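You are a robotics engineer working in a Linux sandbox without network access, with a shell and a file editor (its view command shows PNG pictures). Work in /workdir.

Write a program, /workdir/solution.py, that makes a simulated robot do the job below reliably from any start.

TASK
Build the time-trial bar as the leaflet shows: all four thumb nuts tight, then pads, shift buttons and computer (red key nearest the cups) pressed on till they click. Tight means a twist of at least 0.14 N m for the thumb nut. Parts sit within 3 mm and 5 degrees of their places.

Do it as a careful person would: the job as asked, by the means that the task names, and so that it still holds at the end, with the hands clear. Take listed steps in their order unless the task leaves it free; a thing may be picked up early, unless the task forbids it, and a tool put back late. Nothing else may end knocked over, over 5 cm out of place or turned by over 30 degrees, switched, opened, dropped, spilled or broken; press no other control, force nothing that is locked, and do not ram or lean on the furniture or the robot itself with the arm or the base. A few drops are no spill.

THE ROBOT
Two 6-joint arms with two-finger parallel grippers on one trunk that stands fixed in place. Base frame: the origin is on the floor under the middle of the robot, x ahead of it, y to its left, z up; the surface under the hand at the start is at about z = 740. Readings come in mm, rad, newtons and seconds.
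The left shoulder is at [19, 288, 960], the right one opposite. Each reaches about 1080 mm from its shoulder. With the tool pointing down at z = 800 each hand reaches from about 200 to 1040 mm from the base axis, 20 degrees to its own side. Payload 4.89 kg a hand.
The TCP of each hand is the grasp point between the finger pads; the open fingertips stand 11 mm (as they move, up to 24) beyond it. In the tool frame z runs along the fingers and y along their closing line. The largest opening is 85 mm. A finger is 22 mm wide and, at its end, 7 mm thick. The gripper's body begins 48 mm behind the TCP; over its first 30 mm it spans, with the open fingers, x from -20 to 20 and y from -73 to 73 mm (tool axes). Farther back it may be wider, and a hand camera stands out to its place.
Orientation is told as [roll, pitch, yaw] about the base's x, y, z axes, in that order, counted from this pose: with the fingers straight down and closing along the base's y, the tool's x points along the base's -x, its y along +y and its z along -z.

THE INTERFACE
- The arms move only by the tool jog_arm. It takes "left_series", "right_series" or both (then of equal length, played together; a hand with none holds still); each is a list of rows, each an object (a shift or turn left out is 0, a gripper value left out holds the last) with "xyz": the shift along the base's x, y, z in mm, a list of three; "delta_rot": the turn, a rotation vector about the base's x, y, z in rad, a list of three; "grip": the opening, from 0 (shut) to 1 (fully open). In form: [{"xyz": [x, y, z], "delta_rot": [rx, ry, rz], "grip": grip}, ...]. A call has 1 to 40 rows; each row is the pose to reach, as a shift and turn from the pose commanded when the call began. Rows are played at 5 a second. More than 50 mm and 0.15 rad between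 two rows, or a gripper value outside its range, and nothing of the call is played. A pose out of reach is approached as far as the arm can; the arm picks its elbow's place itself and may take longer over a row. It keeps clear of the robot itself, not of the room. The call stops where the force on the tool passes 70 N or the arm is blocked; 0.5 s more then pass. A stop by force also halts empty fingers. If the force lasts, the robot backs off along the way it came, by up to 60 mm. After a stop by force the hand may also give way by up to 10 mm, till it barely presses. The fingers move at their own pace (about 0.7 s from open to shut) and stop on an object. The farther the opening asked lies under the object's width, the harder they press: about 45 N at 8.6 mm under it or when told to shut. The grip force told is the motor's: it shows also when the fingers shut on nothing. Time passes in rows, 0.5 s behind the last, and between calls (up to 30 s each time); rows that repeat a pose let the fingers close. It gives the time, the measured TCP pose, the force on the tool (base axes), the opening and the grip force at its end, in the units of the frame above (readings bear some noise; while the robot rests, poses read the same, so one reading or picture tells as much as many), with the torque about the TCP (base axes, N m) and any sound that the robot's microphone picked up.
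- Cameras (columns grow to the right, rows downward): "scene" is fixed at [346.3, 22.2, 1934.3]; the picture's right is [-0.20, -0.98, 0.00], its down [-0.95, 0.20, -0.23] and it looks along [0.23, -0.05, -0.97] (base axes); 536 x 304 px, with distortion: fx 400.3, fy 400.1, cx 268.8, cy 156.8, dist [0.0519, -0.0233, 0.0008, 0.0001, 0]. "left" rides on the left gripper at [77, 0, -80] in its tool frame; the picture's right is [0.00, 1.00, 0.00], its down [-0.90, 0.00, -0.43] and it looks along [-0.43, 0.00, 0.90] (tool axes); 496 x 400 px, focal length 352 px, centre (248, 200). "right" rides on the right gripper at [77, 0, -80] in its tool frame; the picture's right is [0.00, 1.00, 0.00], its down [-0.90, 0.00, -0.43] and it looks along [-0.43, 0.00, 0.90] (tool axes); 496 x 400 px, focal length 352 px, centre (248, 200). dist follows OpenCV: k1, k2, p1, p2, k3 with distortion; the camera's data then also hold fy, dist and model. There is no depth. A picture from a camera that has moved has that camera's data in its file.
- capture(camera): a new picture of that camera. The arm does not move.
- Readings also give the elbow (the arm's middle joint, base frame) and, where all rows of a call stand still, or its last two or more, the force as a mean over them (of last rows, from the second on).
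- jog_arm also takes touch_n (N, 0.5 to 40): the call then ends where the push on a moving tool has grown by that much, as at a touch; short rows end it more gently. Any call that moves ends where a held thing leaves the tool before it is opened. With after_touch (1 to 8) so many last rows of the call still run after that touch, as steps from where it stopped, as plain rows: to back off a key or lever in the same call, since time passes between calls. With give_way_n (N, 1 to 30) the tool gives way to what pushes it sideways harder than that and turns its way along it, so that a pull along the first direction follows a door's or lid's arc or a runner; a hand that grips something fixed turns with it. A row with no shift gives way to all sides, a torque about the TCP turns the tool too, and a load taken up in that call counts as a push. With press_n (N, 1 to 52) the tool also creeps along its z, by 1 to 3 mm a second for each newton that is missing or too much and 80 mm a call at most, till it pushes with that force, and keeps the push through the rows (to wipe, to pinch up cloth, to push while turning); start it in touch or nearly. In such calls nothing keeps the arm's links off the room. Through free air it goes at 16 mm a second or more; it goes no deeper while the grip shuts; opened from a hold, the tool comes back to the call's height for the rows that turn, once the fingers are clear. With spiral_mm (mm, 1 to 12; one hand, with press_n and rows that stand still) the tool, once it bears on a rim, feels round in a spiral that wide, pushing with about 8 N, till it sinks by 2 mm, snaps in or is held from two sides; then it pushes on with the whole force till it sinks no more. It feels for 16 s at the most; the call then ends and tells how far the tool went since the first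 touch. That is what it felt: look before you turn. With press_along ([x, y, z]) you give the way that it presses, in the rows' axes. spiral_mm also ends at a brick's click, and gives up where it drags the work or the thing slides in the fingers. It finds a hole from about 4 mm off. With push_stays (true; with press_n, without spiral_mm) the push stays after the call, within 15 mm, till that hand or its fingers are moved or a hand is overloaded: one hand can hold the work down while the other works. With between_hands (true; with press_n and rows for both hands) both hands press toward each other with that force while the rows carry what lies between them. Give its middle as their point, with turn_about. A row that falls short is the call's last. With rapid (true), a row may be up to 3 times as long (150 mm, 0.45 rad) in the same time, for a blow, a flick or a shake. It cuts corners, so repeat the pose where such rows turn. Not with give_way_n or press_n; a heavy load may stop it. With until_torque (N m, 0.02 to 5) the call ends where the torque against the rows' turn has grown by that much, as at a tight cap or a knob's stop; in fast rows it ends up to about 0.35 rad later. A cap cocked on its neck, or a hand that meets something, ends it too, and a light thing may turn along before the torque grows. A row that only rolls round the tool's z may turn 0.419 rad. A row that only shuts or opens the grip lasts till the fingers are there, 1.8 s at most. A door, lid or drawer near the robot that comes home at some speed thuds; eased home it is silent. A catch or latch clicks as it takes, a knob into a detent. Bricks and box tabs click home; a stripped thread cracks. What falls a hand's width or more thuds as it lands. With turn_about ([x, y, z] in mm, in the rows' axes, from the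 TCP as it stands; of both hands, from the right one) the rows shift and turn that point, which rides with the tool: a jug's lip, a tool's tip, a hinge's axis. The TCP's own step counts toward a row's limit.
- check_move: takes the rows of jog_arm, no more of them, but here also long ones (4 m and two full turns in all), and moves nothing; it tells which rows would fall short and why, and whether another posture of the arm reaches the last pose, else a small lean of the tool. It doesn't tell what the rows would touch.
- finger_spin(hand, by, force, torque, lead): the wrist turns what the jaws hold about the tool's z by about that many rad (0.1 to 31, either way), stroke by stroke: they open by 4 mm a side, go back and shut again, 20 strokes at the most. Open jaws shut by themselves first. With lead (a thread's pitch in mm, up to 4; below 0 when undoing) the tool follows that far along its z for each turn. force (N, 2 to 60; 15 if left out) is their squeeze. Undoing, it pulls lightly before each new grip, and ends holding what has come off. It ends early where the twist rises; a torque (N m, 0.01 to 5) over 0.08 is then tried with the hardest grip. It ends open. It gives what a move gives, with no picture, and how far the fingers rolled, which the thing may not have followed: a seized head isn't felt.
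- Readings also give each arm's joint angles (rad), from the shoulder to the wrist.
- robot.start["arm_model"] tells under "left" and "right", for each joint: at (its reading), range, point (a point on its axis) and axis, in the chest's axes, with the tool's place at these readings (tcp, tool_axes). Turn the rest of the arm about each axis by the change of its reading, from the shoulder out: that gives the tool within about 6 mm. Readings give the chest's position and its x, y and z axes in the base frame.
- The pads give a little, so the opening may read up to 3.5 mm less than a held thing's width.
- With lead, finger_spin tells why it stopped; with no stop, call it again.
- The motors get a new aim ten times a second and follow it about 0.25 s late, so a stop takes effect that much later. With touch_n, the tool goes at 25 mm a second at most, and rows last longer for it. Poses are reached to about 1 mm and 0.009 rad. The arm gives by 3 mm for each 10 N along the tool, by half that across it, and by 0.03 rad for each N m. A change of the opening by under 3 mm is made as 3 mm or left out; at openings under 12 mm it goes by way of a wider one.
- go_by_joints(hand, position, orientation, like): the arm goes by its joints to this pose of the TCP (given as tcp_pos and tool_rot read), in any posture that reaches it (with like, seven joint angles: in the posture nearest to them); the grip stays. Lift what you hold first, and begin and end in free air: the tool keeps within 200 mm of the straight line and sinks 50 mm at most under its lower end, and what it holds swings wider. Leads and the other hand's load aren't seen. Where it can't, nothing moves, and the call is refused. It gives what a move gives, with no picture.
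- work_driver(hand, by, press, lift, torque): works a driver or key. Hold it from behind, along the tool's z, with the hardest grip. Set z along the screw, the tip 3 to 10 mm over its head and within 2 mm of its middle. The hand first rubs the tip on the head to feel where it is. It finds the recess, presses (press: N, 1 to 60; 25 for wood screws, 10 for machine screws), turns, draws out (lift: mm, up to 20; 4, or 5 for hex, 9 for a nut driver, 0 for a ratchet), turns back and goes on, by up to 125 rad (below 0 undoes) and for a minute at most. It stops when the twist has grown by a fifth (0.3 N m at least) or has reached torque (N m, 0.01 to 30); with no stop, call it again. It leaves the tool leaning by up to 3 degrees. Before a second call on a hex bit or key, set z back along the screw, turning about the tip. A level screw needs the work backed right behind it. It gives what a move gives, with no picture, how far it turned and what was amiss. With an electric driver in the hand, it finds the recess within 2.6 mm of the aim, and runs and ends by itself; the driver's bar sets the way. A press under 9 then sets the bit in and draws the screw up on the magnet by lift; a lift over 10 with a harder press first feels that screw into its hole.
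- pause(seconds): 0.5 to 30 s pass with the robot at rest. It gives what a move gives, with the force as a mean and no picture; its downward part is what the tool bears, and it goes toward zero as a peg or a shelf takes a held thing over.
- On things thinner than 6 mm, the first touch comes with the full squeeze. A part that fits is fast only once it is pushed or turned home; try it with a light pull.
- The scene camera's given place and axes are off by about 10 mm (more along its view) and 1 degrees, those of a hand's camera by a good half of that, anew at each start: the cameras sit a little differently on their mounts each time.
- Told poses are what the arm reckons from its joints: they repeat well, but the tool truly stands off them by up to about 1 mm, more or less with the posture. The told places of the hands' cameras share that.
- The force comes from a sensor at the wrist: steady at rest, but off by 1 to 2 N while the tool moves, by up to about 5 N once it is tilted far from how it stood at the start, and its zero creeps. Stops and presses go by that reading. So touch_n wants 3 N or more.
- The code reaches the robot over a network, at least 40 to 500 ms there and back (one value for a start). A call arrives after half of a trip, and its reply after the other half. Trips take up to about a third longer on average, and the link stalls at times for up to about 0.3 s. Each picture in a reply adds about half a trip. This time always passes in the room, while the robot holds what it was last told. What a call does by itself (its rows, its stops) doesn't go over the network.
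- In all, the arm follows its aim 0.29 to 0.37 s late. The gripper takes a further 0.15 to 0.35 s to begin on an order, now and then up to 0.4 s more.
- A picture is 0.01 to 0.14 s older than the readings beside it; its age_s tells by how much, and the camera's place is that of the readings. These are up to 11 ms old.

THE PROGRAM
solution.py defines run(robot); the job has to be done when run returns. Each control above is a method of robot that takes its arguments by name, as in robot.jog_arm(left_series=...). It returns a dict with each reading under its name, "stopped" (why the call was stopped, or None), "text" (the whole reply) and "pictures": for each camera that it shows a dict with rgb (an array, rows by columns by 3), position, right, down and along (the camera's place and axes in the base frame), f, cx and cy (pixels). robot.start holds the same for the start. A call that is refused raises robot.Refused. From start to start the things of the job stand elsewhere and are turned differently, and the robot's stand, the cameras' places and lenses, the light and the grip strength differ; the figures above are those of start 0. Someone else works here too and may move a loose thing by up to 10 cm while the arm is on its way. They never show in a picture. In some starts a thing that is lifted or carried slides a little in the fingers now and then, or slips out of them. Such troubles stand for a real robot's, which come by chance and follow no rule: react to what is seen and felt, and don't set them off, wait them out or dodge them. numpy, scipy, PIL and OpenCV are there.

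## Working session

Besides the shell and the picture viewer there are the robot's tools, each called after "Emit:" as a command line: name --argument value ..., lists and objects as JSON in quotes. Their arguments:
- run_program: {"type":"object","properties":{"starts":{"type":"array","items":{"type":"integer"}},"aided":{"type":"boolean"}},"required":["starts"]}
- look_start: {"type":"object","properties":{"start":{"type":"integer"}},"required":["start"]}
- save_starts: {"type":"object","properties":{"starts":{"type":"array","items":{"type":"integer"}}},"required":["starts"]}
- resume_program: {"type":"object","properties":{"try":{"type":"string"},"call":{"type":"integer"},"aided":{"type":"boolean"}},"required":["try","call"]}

Start 0 reads:
time: 0.0
left_tcp_pos: [545.4, 130.1, 1135.4]
left_tool_rot: [-0.002, 0.0, 0.002]
left_force: [0.0, 0.0, 0.0]
left_ft_torque: [0.0, 0.0, 0.0]
left_finger_gap: 85.2
left_grip_force: 0.1
left_joint angles: [0.298, 0.134, 0.0, 1.445, 1.58, 1.569, 0.3]
left_elbow: [113.2, 396.1, 1381.1]
right_tcp_pos: [493.0, -343.2, 1101.9]
right_tool_rot: [0.0, 0.0, 0.0]
right_force: [0.0, 0.0, 0.0]
right_ft_torque: [0.0, 0.0, 0.0]
right_finger_gap: 85.2
right_grip_force: 0.1
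right_joint angles: [-0.134, -0.169, 0.0, 1.829, 1.66, 1.571, -0.134]
right_elbow: [-9.9, -402.9, 1378.9]
chest position: [-0.1, 0.0, 959.9]
chest axes: [[1.0, 0.0, 0.0], [0.0, 1.0, 0.0], [0.0, 0.0, 1.0]]
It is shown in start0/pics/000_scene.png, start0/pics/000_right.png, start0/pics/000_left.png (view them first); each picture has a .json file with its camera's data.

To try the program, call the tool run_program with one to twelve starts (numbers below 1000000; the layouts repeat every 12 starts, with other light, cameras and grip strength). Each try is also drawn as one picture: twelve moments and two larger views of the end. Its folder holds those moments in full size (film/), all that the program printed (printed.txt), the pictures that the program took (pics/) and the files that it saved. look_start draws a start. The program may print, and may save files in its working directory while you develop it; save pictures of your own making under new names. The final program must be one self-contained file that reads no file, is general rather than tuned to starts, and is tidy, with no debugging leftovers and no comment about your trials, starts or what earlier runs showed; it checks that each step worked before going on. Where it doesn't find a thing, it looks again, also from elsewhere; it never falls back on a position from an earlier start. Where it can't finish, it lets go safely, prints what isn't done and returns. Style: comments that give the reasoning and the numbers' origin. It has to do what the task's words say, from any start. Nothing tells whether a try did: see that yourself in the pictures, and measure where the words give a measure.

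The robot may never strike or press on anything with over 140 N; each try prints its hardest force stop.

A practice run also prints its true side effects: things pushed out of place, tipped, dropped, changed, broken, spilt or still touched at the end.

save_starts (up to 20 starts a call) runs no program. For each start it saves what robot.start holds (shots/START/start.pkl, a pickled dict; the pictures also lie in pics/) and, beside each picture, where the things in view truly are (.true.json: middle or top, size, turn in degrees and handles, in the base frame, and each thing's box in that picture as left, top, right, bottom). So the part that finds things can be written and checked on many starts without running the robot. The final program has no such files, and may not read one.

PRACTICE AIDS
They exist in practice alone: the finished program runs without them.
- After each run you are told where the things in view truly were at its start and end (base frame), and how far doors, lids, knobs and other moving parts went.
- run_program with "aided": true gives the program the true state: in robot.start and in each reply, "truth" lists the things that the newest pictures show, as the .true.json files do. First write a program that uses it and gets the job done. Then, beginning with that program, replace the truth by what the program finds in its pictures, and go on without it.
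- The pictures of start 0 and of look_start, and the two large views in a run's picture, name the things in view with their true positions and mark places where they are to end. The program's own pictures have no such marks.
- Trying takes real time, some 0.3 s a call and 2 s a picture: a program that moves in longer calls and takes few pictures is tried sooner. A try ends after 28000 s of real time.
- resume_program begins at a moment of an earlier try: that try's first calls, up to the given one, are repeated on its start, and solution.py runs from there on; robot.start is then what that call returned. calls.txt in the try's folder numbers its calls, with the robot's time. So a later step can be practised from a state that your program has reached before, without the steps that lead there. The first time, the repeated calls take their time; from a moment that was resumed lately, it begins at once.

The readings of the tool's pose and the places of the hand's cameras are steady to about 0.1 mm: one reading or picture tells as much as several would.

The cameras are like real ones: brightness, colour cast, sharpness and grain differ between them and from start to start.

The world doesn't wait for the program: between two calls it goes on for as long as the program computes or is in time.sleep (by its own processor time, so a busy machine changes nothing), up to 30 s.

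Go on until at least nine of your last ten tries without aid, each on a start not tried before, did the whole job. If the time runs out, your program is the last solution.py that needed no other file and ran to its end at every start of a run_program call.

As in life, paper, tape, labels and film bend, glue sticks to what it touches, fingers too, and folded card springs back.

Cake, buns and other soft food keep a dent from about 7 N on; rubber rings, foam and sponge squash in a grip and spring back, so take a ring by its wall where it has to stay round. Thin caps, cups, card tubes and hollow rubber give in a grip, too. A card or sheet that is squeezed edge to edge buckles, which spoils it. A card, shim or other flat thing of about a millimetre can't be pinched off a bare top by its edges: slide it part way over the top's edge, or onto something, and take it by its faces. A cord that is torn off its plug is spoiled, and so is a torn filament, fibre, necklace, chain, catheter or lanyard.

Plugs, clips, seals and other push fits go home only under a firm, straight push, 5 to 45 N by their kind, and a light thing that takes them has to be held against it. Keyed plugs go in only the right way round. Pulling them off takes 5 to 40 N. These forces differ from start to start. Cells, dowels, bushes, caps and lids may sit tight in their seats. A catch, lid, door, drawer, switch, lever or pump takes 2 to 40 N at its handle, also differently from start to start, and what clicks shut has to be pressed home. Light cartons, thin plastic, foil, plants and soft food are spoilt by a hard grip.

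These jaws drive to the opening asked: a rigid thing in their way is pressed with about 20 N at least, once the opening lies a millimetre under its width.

```bash
cd /workdir; ls -laR . | head -50; cat start0/pics/*.json; nproc; free -g; python3 -V; python3 -c "import cv2, scipy, numpy; print(cv2.__version__, scipy.__version__, numpy.__version__)"
```

```text
.:
total 16
drwxr-xr-x  4 agent agent 4096 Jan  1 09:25 .
drwxr-xr-x 22 root  root  4096 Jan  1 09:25 ..
drwxr-xr-x  2 agent agent 4096 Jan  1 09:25 pics
drwxr-xr-x  3 agent agent 4096 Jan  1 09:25 start0

./pics:
total 8
drwxr-xr-x 2 agent agent 4096 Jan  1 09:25 .
drwxr-xr-x 4 agent agent 4096 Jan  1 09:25 ..

./start0:
total 12
drwxr-xr-x 3 agent agent 4096 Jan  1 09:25 .
drwxr-xr-x 4 agent agent 4096 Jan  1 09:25 ..
drwxr-xr-x 2 agent agent 4096 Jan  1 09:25 pics

./start0/pics:
total 816
drwxr-xr-x 2 agent agent   4096 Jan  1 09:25 .
drwxr-xr-x 3 agent agent   4096 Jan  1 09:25 ..
-rw-r--r-- 1 agent agent    189 Jan  1  1970 000_left.json
-rw-r--r-- 1 agent agent 241767 Jan  1  1970 000_left.png
-rw-r--r-- 1 agent agent    191 Jan  1  1970 000_right.json
-rw-r--r-- 1 agent agent 292010 Jan  1  1970 000_right.png
-rw-r--r-- 1 agent agent    273 Jan  1  1970 000_scene.json
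-rw-r--r-- 1 agent agent 273377 Jan  1  1970 000_scene.png
{"position": [467.6, 129.5, 1215.9], "right": [-0.0016, 1.0, 0.0004], "down": [0.9029, 0.0013, 0.43], "along": [0.43, 0.0011, -0.9029], "f": 352.2, "cx": 248.0, "cy": 200.0, "age_s": 0.042}{"position": [416.3, -343.8, 1182.1], "right": [-0.0005, 1.0, 0.0022], "down": [0.9028, -0.0004, 0.43], "along": [0.43, 0.0022, -0.9028], "f": 352.2, "cx": 248.0, "cy": 200.0, "age_s": 0.037}{"position": [346.3, 22.2, 1934.3], "right": [-0.201, -0.9796, 0.0], "down": [-0.9533, 0.1956, -0.2303], "along": [0.2256, -0.0463, -0.9731], "f": 400.3, "cx": 268.8, "cy": 156.8, "fy": 400.1, "dist": [0.0519, -0.0233, 0.0008, 0.0001, 0], "model": "radial", "age_s": 0.059}2
               total        used        free      shared  buff/cache   available
Mem:               3           0           3           0           0           3
Swap:              0           0           0
Python 3.13.15
4.12.0 1.16.1 2.3.5
```

View /workdir/start0/pics/000_scene.png

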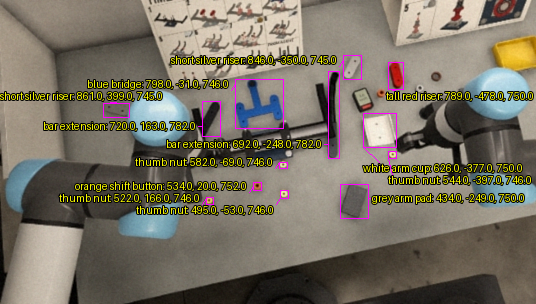

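View /workdir/start0/pics/000_right.png

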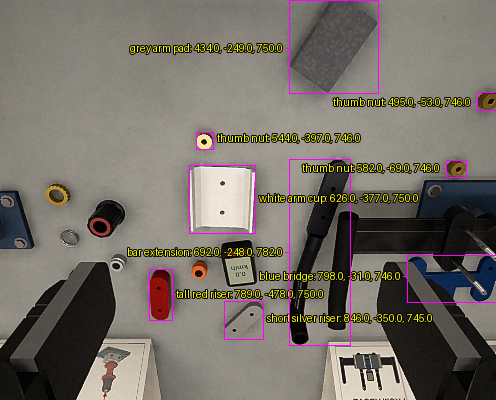

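View /workdir/start0/pics/000_left.png

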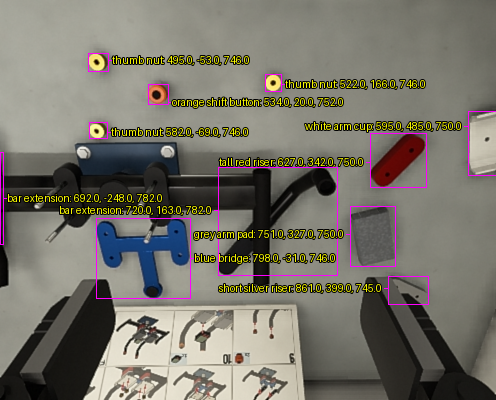

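Emit:
save_starts --starts '[0,1,2,3,4,5,6,7,8,9,10,11]'

```text
shots/0: start.pkl, pics/000_scene.true.json, pics/000_right.true.json, pics/000_left.true.json
shots/1: start.pkl, pics/000_scene.true.json, pics/000_right.true.json, pics/000_left.true.json
shots/2: start.pkl, pics/000_scene.true.json, pics/000_right.true.json, pics/000_left.true.json
shots/3: start.pkl, pics/000_scene.true.json, pics/000_right.true.json, pics/000_left.true.json
shots/4: start.pkl, pics/000_scene.true.json, pics/000_right.true.json, pics/000_left.true.json
shots/5: start.pkl, pics/000_scene.true.json, pics/000_right.true.json, pics/000_left.true.json
shots/6: start.pkl, pics/000_scene.true.json, pics/000_right.true.json, pics/000_left.true.json
shots/7: start.pkl, pics/000_scene.true.json, pics/000_right.true.json, pics/000_left.true.json
shots/8: start.pkl, pics/000_scene.true.json, pics/000_right.true.json, pics/000_left.true.json
shots/9: start.pkl, pics/000_scene.true.json, pics/000_right.true.json, pics/000_left.true.json
shots/10: start.pkl, pics/000_scene.true.json, pics/000_right.true.json, pics/000_left.true.json
shots/11: start.pkl, pics/000_scene.true.json, pics/000_right.true.json, pics/000_left.true.json
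```

```bash
cd /workdir; ls -R shots/0; cat shots/0/pics/*.true.json; echo; python3 -c "
import pickle
d=pickle.load(open('shots/0/start.pkl','rb'))
for k,v in d.items():
    if k=='pictures':
        for c,p in v.items(): print(c,{a:(b if a!='rgb' else b.shape) for a,b in p.items()})
    else: print(k,v)
"
```

```text
shots/0:
pics
start.pkl

shots/0/pics:
000_left.json
000_left.png
000_left.true.json
000_right.json
000_right.png
000_right.true.json
000_scene.json
000_scene.png
000_scene.true.json
{"time_s": 0.0, "things": [{"name": "tall red riser", "centre": [627.0, 342.0, 750.0], "size": [28.0, 84.0, 20.0], "yaw": 52.0, "tilt": 0, "foot_top_z": [740.0, 760.0], "box": [370, 133, 426, 187]}, {"name": "tall red riser", "centre": [789.0, -478.0, 750.0], "size": [28.0, 84.0, 20.0], "yaw": -94.0, "tilt": 0, "foot_top_z": [740.0, 760.0]}, {"name": "short silver riser", "centre": [861.0, 399.0, 745.0], "size": [28.0, 84.0, 10.0], "yaw": 152.0, "tilt": 0, "foot_top_z": [740.0, 750.0], "box": [388, 276, 428, 304]}, {"name": "short silver riser", "centre": [846.0, -350.0, 745.0], "size": [28.0, 84.0, 10.0], "yaw": 50.0, "tilt": 0, "foot_top_z": [740.0, 750.0]}, {"name": "blue bridge", "centre": [798.0, -31.0, 746.0], "size": [138.0, 150.0, 12.0], "yaw": -88.0, "tilt": 0, "foot_top_z": [740.0, 752.0], "box": [96, 218, 190, 298]}, {"name": "bar extension", "centre": [720.0, 163.0, 782.0], "size": [28.0, 247.0, 92.0], "yaw": 53.0, "tilt": 0, "foot_top_z": [736.0, 828.0], "box": [218, 167, 337, 275]}, {"name": "bar extension", "centre": [692.0, -248.0, 782.0], "size": [28.0, 247.0, 92.0], "yaw": -102.0, "tilt": 0, "foot_top_z": [736.0, 828.0], "box": [0, 152, 3, 244]}, {"name": "white arm cup", "centre": [595.0, 485.0, 750.0], "size": [84.0, 90.0, 20.0], "yaw": 14.0, "tilt": 0, "foot_top_z":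 [740.0, 759.0], "box": [468, 111, 496, 175]}, {"name": "white arm cup", "centre": [626.0, -377.0, 750.0], "size": [84.0, 90.0, 20.0], "yaw": -92.0, "tilt": 0, "foot_top_z": [740.0, 759.0]}, {"name": "thumb nut", "centre": [522.0, 166.0, 746.0], "size": [20.0, 20.0, 12.0], "yaw": -84.0, "tilt": 0, "foot_top_z": [740.0, 752.0], "box": [265, 74, 281, 91]}, {"name": "thumb nut", "centre": [582.0, -69.0, 746.0], "size": [20.0, 20.0, 12.0], "yaw": 121.0, "tilt": 0, "foot_top_z": [740.0, 752.0], "box": [89, 122, 107, 138]}, {"name": "grey arm pad", "centre": [751.0, 327.0, 750.0], "size": [54.0, 88.0, 21.0], "yaw": -74.0, "tilt": 0, "foot_top_z": [740.0, 761.0], "box": [350, 206, 395, 266]}, {"name": "orange shift button", "centre": [534.0, 20.0, 752.0], "size": [23.0, 23.0, 24.0], "yaw": -177.0, "tilt": 0, "foot_top_z": [740.0, 764.0], "box": [148, 84, 168, 104]}, {"name": "thumb nut", "centre": [544.0, -397.0, 746.0], "size": [20.0, 20.0, 12.0], "yaw": -96.0, "tilt": 0, "foot_top_z": [740.0, 752.0]}, {"name": "thumb nut", "centre": [495.0, -53.0, 746.0], "size": [20.0, 20.0, 12.0], "yaw": 158.0, "tilt": 0, "foot_top_z": [740.0, 752.0], "box": [88, 53, 108, 71]}, {"name": "grey arm pad", "centre": [434.0, -249.0, 750.0], "size": [54.0, 88.0, 21.0], "yaw": -122.0, "tilt": 0, "foot_top_z": [740.0, 761.0]}]}{"time_s": 0.0, "things": [{"name": "tall red riser", "centre": [627.0, 342.0, 750.0], "size": [28.0, 84.0, 20.0], "yaw": 52.0, "tilt": 0, "foot_top_z": [740.0, 760.0]}, {"name": "tall red riser", "centre": [789.0, -478.0, 750.0], "size": [28.0, 84.0, 20.0], "yaw": -94.0, "tilt": 0, "foot_top_z": [740.0, 760.0], "box": [149, 269, 172, 320]}, {"name": "short silver riser", "centre": [861.0, 399.0, 745.0], "size": [28.0, 84.0, 10.0], "yaw": 152.0, "tilt": 0, "foot_top_z": [740.0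, 750.0]}, {"name": "short silver riser", "centre": [846.0, -350.0, 745.0], "size": [28.0, 84.0, 10.0], "yaw": 50.0, "tilt": 0, "foot_top_z": [740.0, 750.0], "box": [224, 301, 263, 339]}, {"name": "blue bridge", "centre": [798.0, -31.0, 746.0], "size": [138.0, 150.0, 12.0], "yaw": -88.0, "tilt": 0, "foot_top_z": [740.0, 752.0], "box": [407, 255, 496, 302]}, {"name": "bar extension", "centre": [720.0, 163.0, 782.0], "size": [28.0, 247.0, 92.0], "yaw": 53.0, "tilt": 0, "foot_top_z": [736.0, 828.0]}, {"name": "bar extension", "centre": [692.0, -248.0, 782.0], "size": [28.0, 247.0, 92.0], "yaw": -102.0, "tilt": 0, "foot_top_z": [736.0, 828.0], "box": [289, 159, 350, 345]}, {"name": "white arm cup", "centre": [595.0, 485.0, 750.0], "size": [84.0, 90.0, 20.0], "yaw": 14.0, "tilt": 0, "foot_top_z": [740.0, 759.0]}, {"name": "white arm cup", "centre": [626.0, -377.0, 750.0], "size": [84.0, 90.0, 20.0], "yaw": -92.0, "tilt": 0, "foot_top_z": [740.0, 759.0], "box": [189, 165, 255, 233]}, {"name": "thumb nut", "centre": [522.0, 166.0, 746.0], "size": [20.0, 20.0, 12.0], "yaw": -84.0, "tilt": 0, "foot_top_z": [740.0, 752.0]}, {"name": "thumb nut", "centre": [582.0, -69.0, 746.0], "size": [20.0, 20.0, 12.0], "yaw": 121.0, "tilt": 0, "foot_top_z": [740.0, 752.0], "box": [446, 160, 466, 177]}, {"name": "grey arm pad", "centre": [751.0, 327.0, 750.0], "size": [54.0, 88.0, 21.0], "yaw": -74.0, "tilt": 0, "foot_top_z": [740.0, 761.0]}, {"name": "orange shift button", "centre": [534.0, 20.0, 752.0], "size": [23.0, 23.0, 24.0], "yaw": -177.0, "tilt": 0, "foot_top_z": [740.0, 764.0]}, {"name": "thumb nut", "centre": [544.0, -397.0, 746.0], "size": [20.0, 20.0, 12.0], "yaw": -96.0, "tilt": 0, "foot_top_z": [740.0, 752.0], "box": [196, 132, 213, 149]}, {"name": "thumb nut", "centre": [495.0, -53.0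, 746.0], "size": [20.0, 20.0, 12.0], "yaw": 158.0, "tilt": 0, "foot_top_z": [740.0, 752.0], "box": [477, 92, 496, 110]}, {"name": "grey arm pad", "centre": [434.0, -249.0, 750.0], "size": [54.0, 88.0, 21.0], "yaw": -122.0, "tilt": 0, "foot_top_z": [740.0, 761.0], "box": [289, 0, 378, 93]}]}{"time_s": 0.0, "things": [{"name": "tall red riser", "centre": [627.0, 342.0, 750.0], "size": [28.0, 84.0, 20.0], "yaw": 52.0, "tilt": 0, "foot_top_z": [740.0, 760.0]}, {"name": "tall red riser", "centre": [789.0, -478.0, 750.0], "size": [28.0, 84.0, 20.0], "yaw": -94.0, "tilt": 0, "foot_top_z": [740.0, 760.0], "box": [388, 62, 403, 89]}, {"name": "short silver riser", "centre": [861.0, 399.0, 745.0], "size": [28.0, 84.0, 10.0], "yaw": 152.0, "tilt": 0, "foot_top_z": [740.0, 750.0], "box": [103, 103, 129, 117]}, {"name": "short silver riser", "centre": [846.0, -350.0, 745.0], "size": [28.0, 84.0, 10.0], "yaw": 50.0, "tilt": 0, "foot_top_z": [740.0, 750.0], "box": [343, 55, 361, 79]}, {"name": "blue bridge", "centre": [798.0, -31.0, 746.0], "size": [138.0, 150.0, 12.0], "yaw": -88.0, "tilt": 0, "foot_top_z": [740.0, 752.0], "box": [235, 79, 283, 128]}, {"name": "bar extension", "centre": [720.0, 163.0, 782.0], "size": [28.0, 247.0, 92.0], "yaw": 53.0, "tilt": 0, "foot_top_z": [736.0, 828.0], "box": [202, 101, 220, 136]}, {"name": "bar extension", "centre": [692.0, -248.0, 782.0], "size": [28.0, 247.0, 92.0], "yaw": -102.0, "tilt": 0, "foot_top_z": [736.0, 828.0], "box": [328, 71, 339, 158]}, {"name": "white arm cup", "centre": [595.0, 485.0, 750.0], "size": [84.0, 90.0, 20.0], "yaw": 14.0, "tilt": 0, "foot_top_z": [740.0, 759.0]}, {"name": "white arm cup", "centre": [626.0, -377.0, 750.0], "size": [84.0, 90.0, 20.0], "yaw": -92.0, "tilt": 0, "foot_top_z": [740.0, 759.0], "box": [363,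 113, 396, 147]}, {"name": "thumb nut", "centre": [522.0, 166.0, 746.0], "size": [20.0, 20.0, 12.0], "yaw": -84.0, "tilt": 0, "foot_top_z": [740.0, 752.0], "box": [206, 197, 213, 204]}, {"name": "thumb nut", "centre": [582.0, -69.0, 746.0], "size": [20.0, 20.0, 12.0], "yaw": 121.0, "tilt": 0, "foot_top_z": [740.0, 752.0], "box": [279, 162, 287, 168]}, {"name": "grey arm pad", "centre": [751.0, 327.0, 750.0], "size": [54.0, 88.0, 21.0], "yaw": -74.0, "tilt": 0, "foot_top_z": [740.0, 761.0]}, {"name": "orange shift button", "centre": [534.0, 20.0, 752.0], "size": [23.0, 23.0, 24.0], "yaw": -177.0, "tilt": 0, "foot_top_z": [740.0, 764.0], "box": [253, 182, 261, 190]}, {"name": "thumb nut", "centre": [544.0, -397.0, 746.0], "size": [20.0, 20.0, 12.0], "yaw": -96.0, "tilt": 0, "foot_top_z": [740.0, 752.0], "box": [388, 151, 396, 158]}, {"name": "thumb nut", "centre": [495.0, -53.0, 746.0], "size": [20.0, 20.0, 12.0], "yaw": 158.0, "tilt": 0, "foot_top_z": [740.0, 752.0], "box": [280, 190, 288, 198]}, {"name": "grey arm pad", "centre": [434.0, -249.0, 750.0], "size": [54.0, 88.0, 21.0], "yaw": -122.0, "tilt": 0, "foot_top_z": [740.0, 761.0], "box": [340, 184, 368, 218]}]}
stopped None
text time: 0.0
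left_tcp_pos: [545.4, 130.1, 1135.4]
left_tool_rot: [-0.002, 0.0, 0.002]
left_force: [0.0, 0.0, 0.0]
left_ft_torque: [0.0, 0.0, 0.0]
left_finger_gap: 85.2
left_grip_force: 0.1
left_joint angles: [0.298, 0.134, 0.0, 1.445, 1.58, 1.569, 0.3]
left_elbow: [113.2, 396.1, 1381.1]
right_tcp_pos: [493.0, -343.2, 1101.9]
right_tool_rot: [0.0, 0.0, 0.0]
right_force: [0.0, 0.0, 0.0]
right_ft_torque: [0.0, 0.0, 0.0]
right_finger_gap: 85.2
right_grip_force: 0.1
right_joint angles: [-0.134, -0.169, 0.0, 1.829, 1.66, 1.571, -0.134]
right_elbow: [-9.9, -402.9, 1378.9]
chest position: [-0.1, 0.0, 959.9]
chest axes: [[1.0, 0.0, 0.0], [0.0, 1.0, 0.0], [0.0, 0.0, 1.0]]
time 0.0
left_tcp_pos [545.4, 130.1, 1135.4]
left_tool_rot [-0.002, 0.0, 0.002]
left_force [0.0, 0.0, 0.0]
left_ft_torque [0.0, 0.0, 0.0]
left_finger_gap 85.2
left_grip_force 0.1
left_joint angles [0.298, 0.134, 0.0, 1.445, 1.58, 1.569, 0.3]
left_elbow [113.2, 396.1, 1381.1]
right_tcp_pos [493.0, -343.2, 1101.9]
right_tool_rot [0.0, 0.0, 0.0]
right_force [0.0, 0.0, 0.0]
right_ft_torque [0.0, 0.0, 0.0]
right_finger_gap 85.2
right_grip_force 0.1
right_joint angles [-0.134, -0.169, 0.0, 1.829, 1.66, 1.571, -0.134]
right_elbow [-9.9, -402.9, 1378.9]
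chest position [-0.1, 0.0, 959.9]
chest axes [[1.0, 0.0, 0.0], [0.0, 1.0, 0.0], [0.0, 0.0, 1.0]]
scene {'position': array([ 346.3,   22.2, 1934.3]), 'right': array([-0.201 , -0.9796,  0.    ]), 'down': array([-0.9533,  0.1956, -0.2303]), 'along': array([ 0.2256, -0.0463, -0.9731]), 'f': 400.3, 'cx': 268.8, 'cy': 156.8, 'fy': 400.1, 'dist': array([ 0.0519, -0.0233,  0.0008,  0.0001,  0.    ]), 'model': 'radial', 'age_s': 0.059, 'rgb': (304, 536, 3)}
right {'position': array([ 416.3, -343.8, 1182.1]), 'right': array([-5.0e-04,  1.0e+00,  2.2e-03]), 'down': array([ 9.028e-01, -4.000e-04,  4.300e-01]), 'along': array([ 0.43  ,  0.0022, -0.9028]), 'f': 352.2, 'cx': 248.0, 'cy': 200.0, 'age_s': 0.037, 'rgb': (400, 496, 3)}
left {'position': array([ 467.6,  129.5, 1215.9]), 'right': array([-1.6e-03,  1.0e+00,  4.0e-04]), 'down': array([0.9029, 0.0013, 0.43  ]), 'along': array([ 0.43  ,  0.0011, -0.9029]), 'f': 352.2, 'cx': 248.0, 'cy': 200.0, 'age_s': 0.042, 'rgb': (400, 496, 3)}
arm_model {'left': {'at': [0.29845, 0.13526, 0.0, 1.44461, 1.58022, 1.5694, 0.29967], 'range': [[-2.96706, 2.96706], [-1.65806, 1.95477], [0.0, 0.0], [0.03491, 2.86234], [-1.15192, 4.76475], [-2.96706, 2.96706], [-3.05433, 3.05433]], 'point': [[60.0, 420.0, 0.0], [19.4, 288.1, 0.0], [19.4, 288.1, 0.0], [112.7, 396.5, 421.1], [487.4, 281.2, 417.6], [450.0, 159.8, 417.6], [545.6, 130.3, 317.6]], 'axis': [[0.0, 0.0, -1.0], [0.294, 0.9558, 0.0], [0.0, 0.0, 0.0], [0.294, 0.9558, 0.0], [-0.294, -0.9558, 0.0], [0.9558, -0.294, 0.0004], [0.0, 0.0014, 1.0]], 'slides': [False, False, False, False, False, False, False], 'tcp': [545.6, 130.1, 175.6], 'tool_axes': [[-1.0, -0.0013, 0.0], [-0.0013, 1.0, -0.0014], [0.0, -0.0014, -1.0]]}, 'right': {'at': [-0.13456, -0.16877, 0.0, 1.82928, 1.66051, 1.57045, -0.13491], 'range':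 [[-2.96706, 2.96706], [-1.65806, 1.95477], [0.0, 0.0], [0.03491, 2.86234], [-1.15192, 4.76475], [-2.96706, 2.96706], [-3.05433, 3.05433]], 'point': [[60.0, -420.0, 0.0], [78.5, -283.3, 0.0], [78.5, -283.3, 0.0], [-9.8, -403.5, 419.0], [377.1, -455.9, 383.9], [394.1, -330.0, 383.9], [493.2, -343.4, 283.9]], 'axis': [[0.0, 0.0, 1.0], [0.1342, 0.991, 0.0], [0.0, 0.0, 0.0], [0.1342, 0.991, 0.0], [-0.1342, -0.991, 0.0], [-0.991, 0.1342, -0.0001], [0.0001, 0.0003, -1.0]], 'slides': [False, False, False, False, False, False, False], 'tcp': [493.2, -343.4, 141.8], 'tool_axes': [[-1.0, -0.0003, -0.0001], [-0.0003, 1.0, 0.0003], [0.0001, 0.0003, -1.0]]}}
```

```bash
cd /workdir; mkdir -p v; python3 -c "
import pickle,cv2,numpy as np
for g in range(3):
    ims=[]
    for s in range(4*g,4*g+4):
        d=pickle.load(open(f'shots/{s}/start.pkl','rb'))
        im=d['pictures']['scene']['rgb'][:,:,::-1]
        im=cv2.resize(im,None,fx=1.8,fy=1.8,interpolation=cv2.INTER_CUBIC)
        cv2.putText(im,str(s),(10,30),0,1,(0,255,255),2)
        ims.append(im)
    cv2.imwrite(f'v/scene{g}.png',np.vstack([np.hstack(ims[:2]),np.hstack(ims[2:])]))
d=pickle.load(open(f'shots/0/start.pkl','rb'))
cv2.imwrite('v/s0.png',cv2.resize(d['pictures']['scene']['rgb'][:,:,::-1],None,fx=3,fy=3,interpolation=cv2.INTER_CUBIC))
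"
```

```text
(no output)
```

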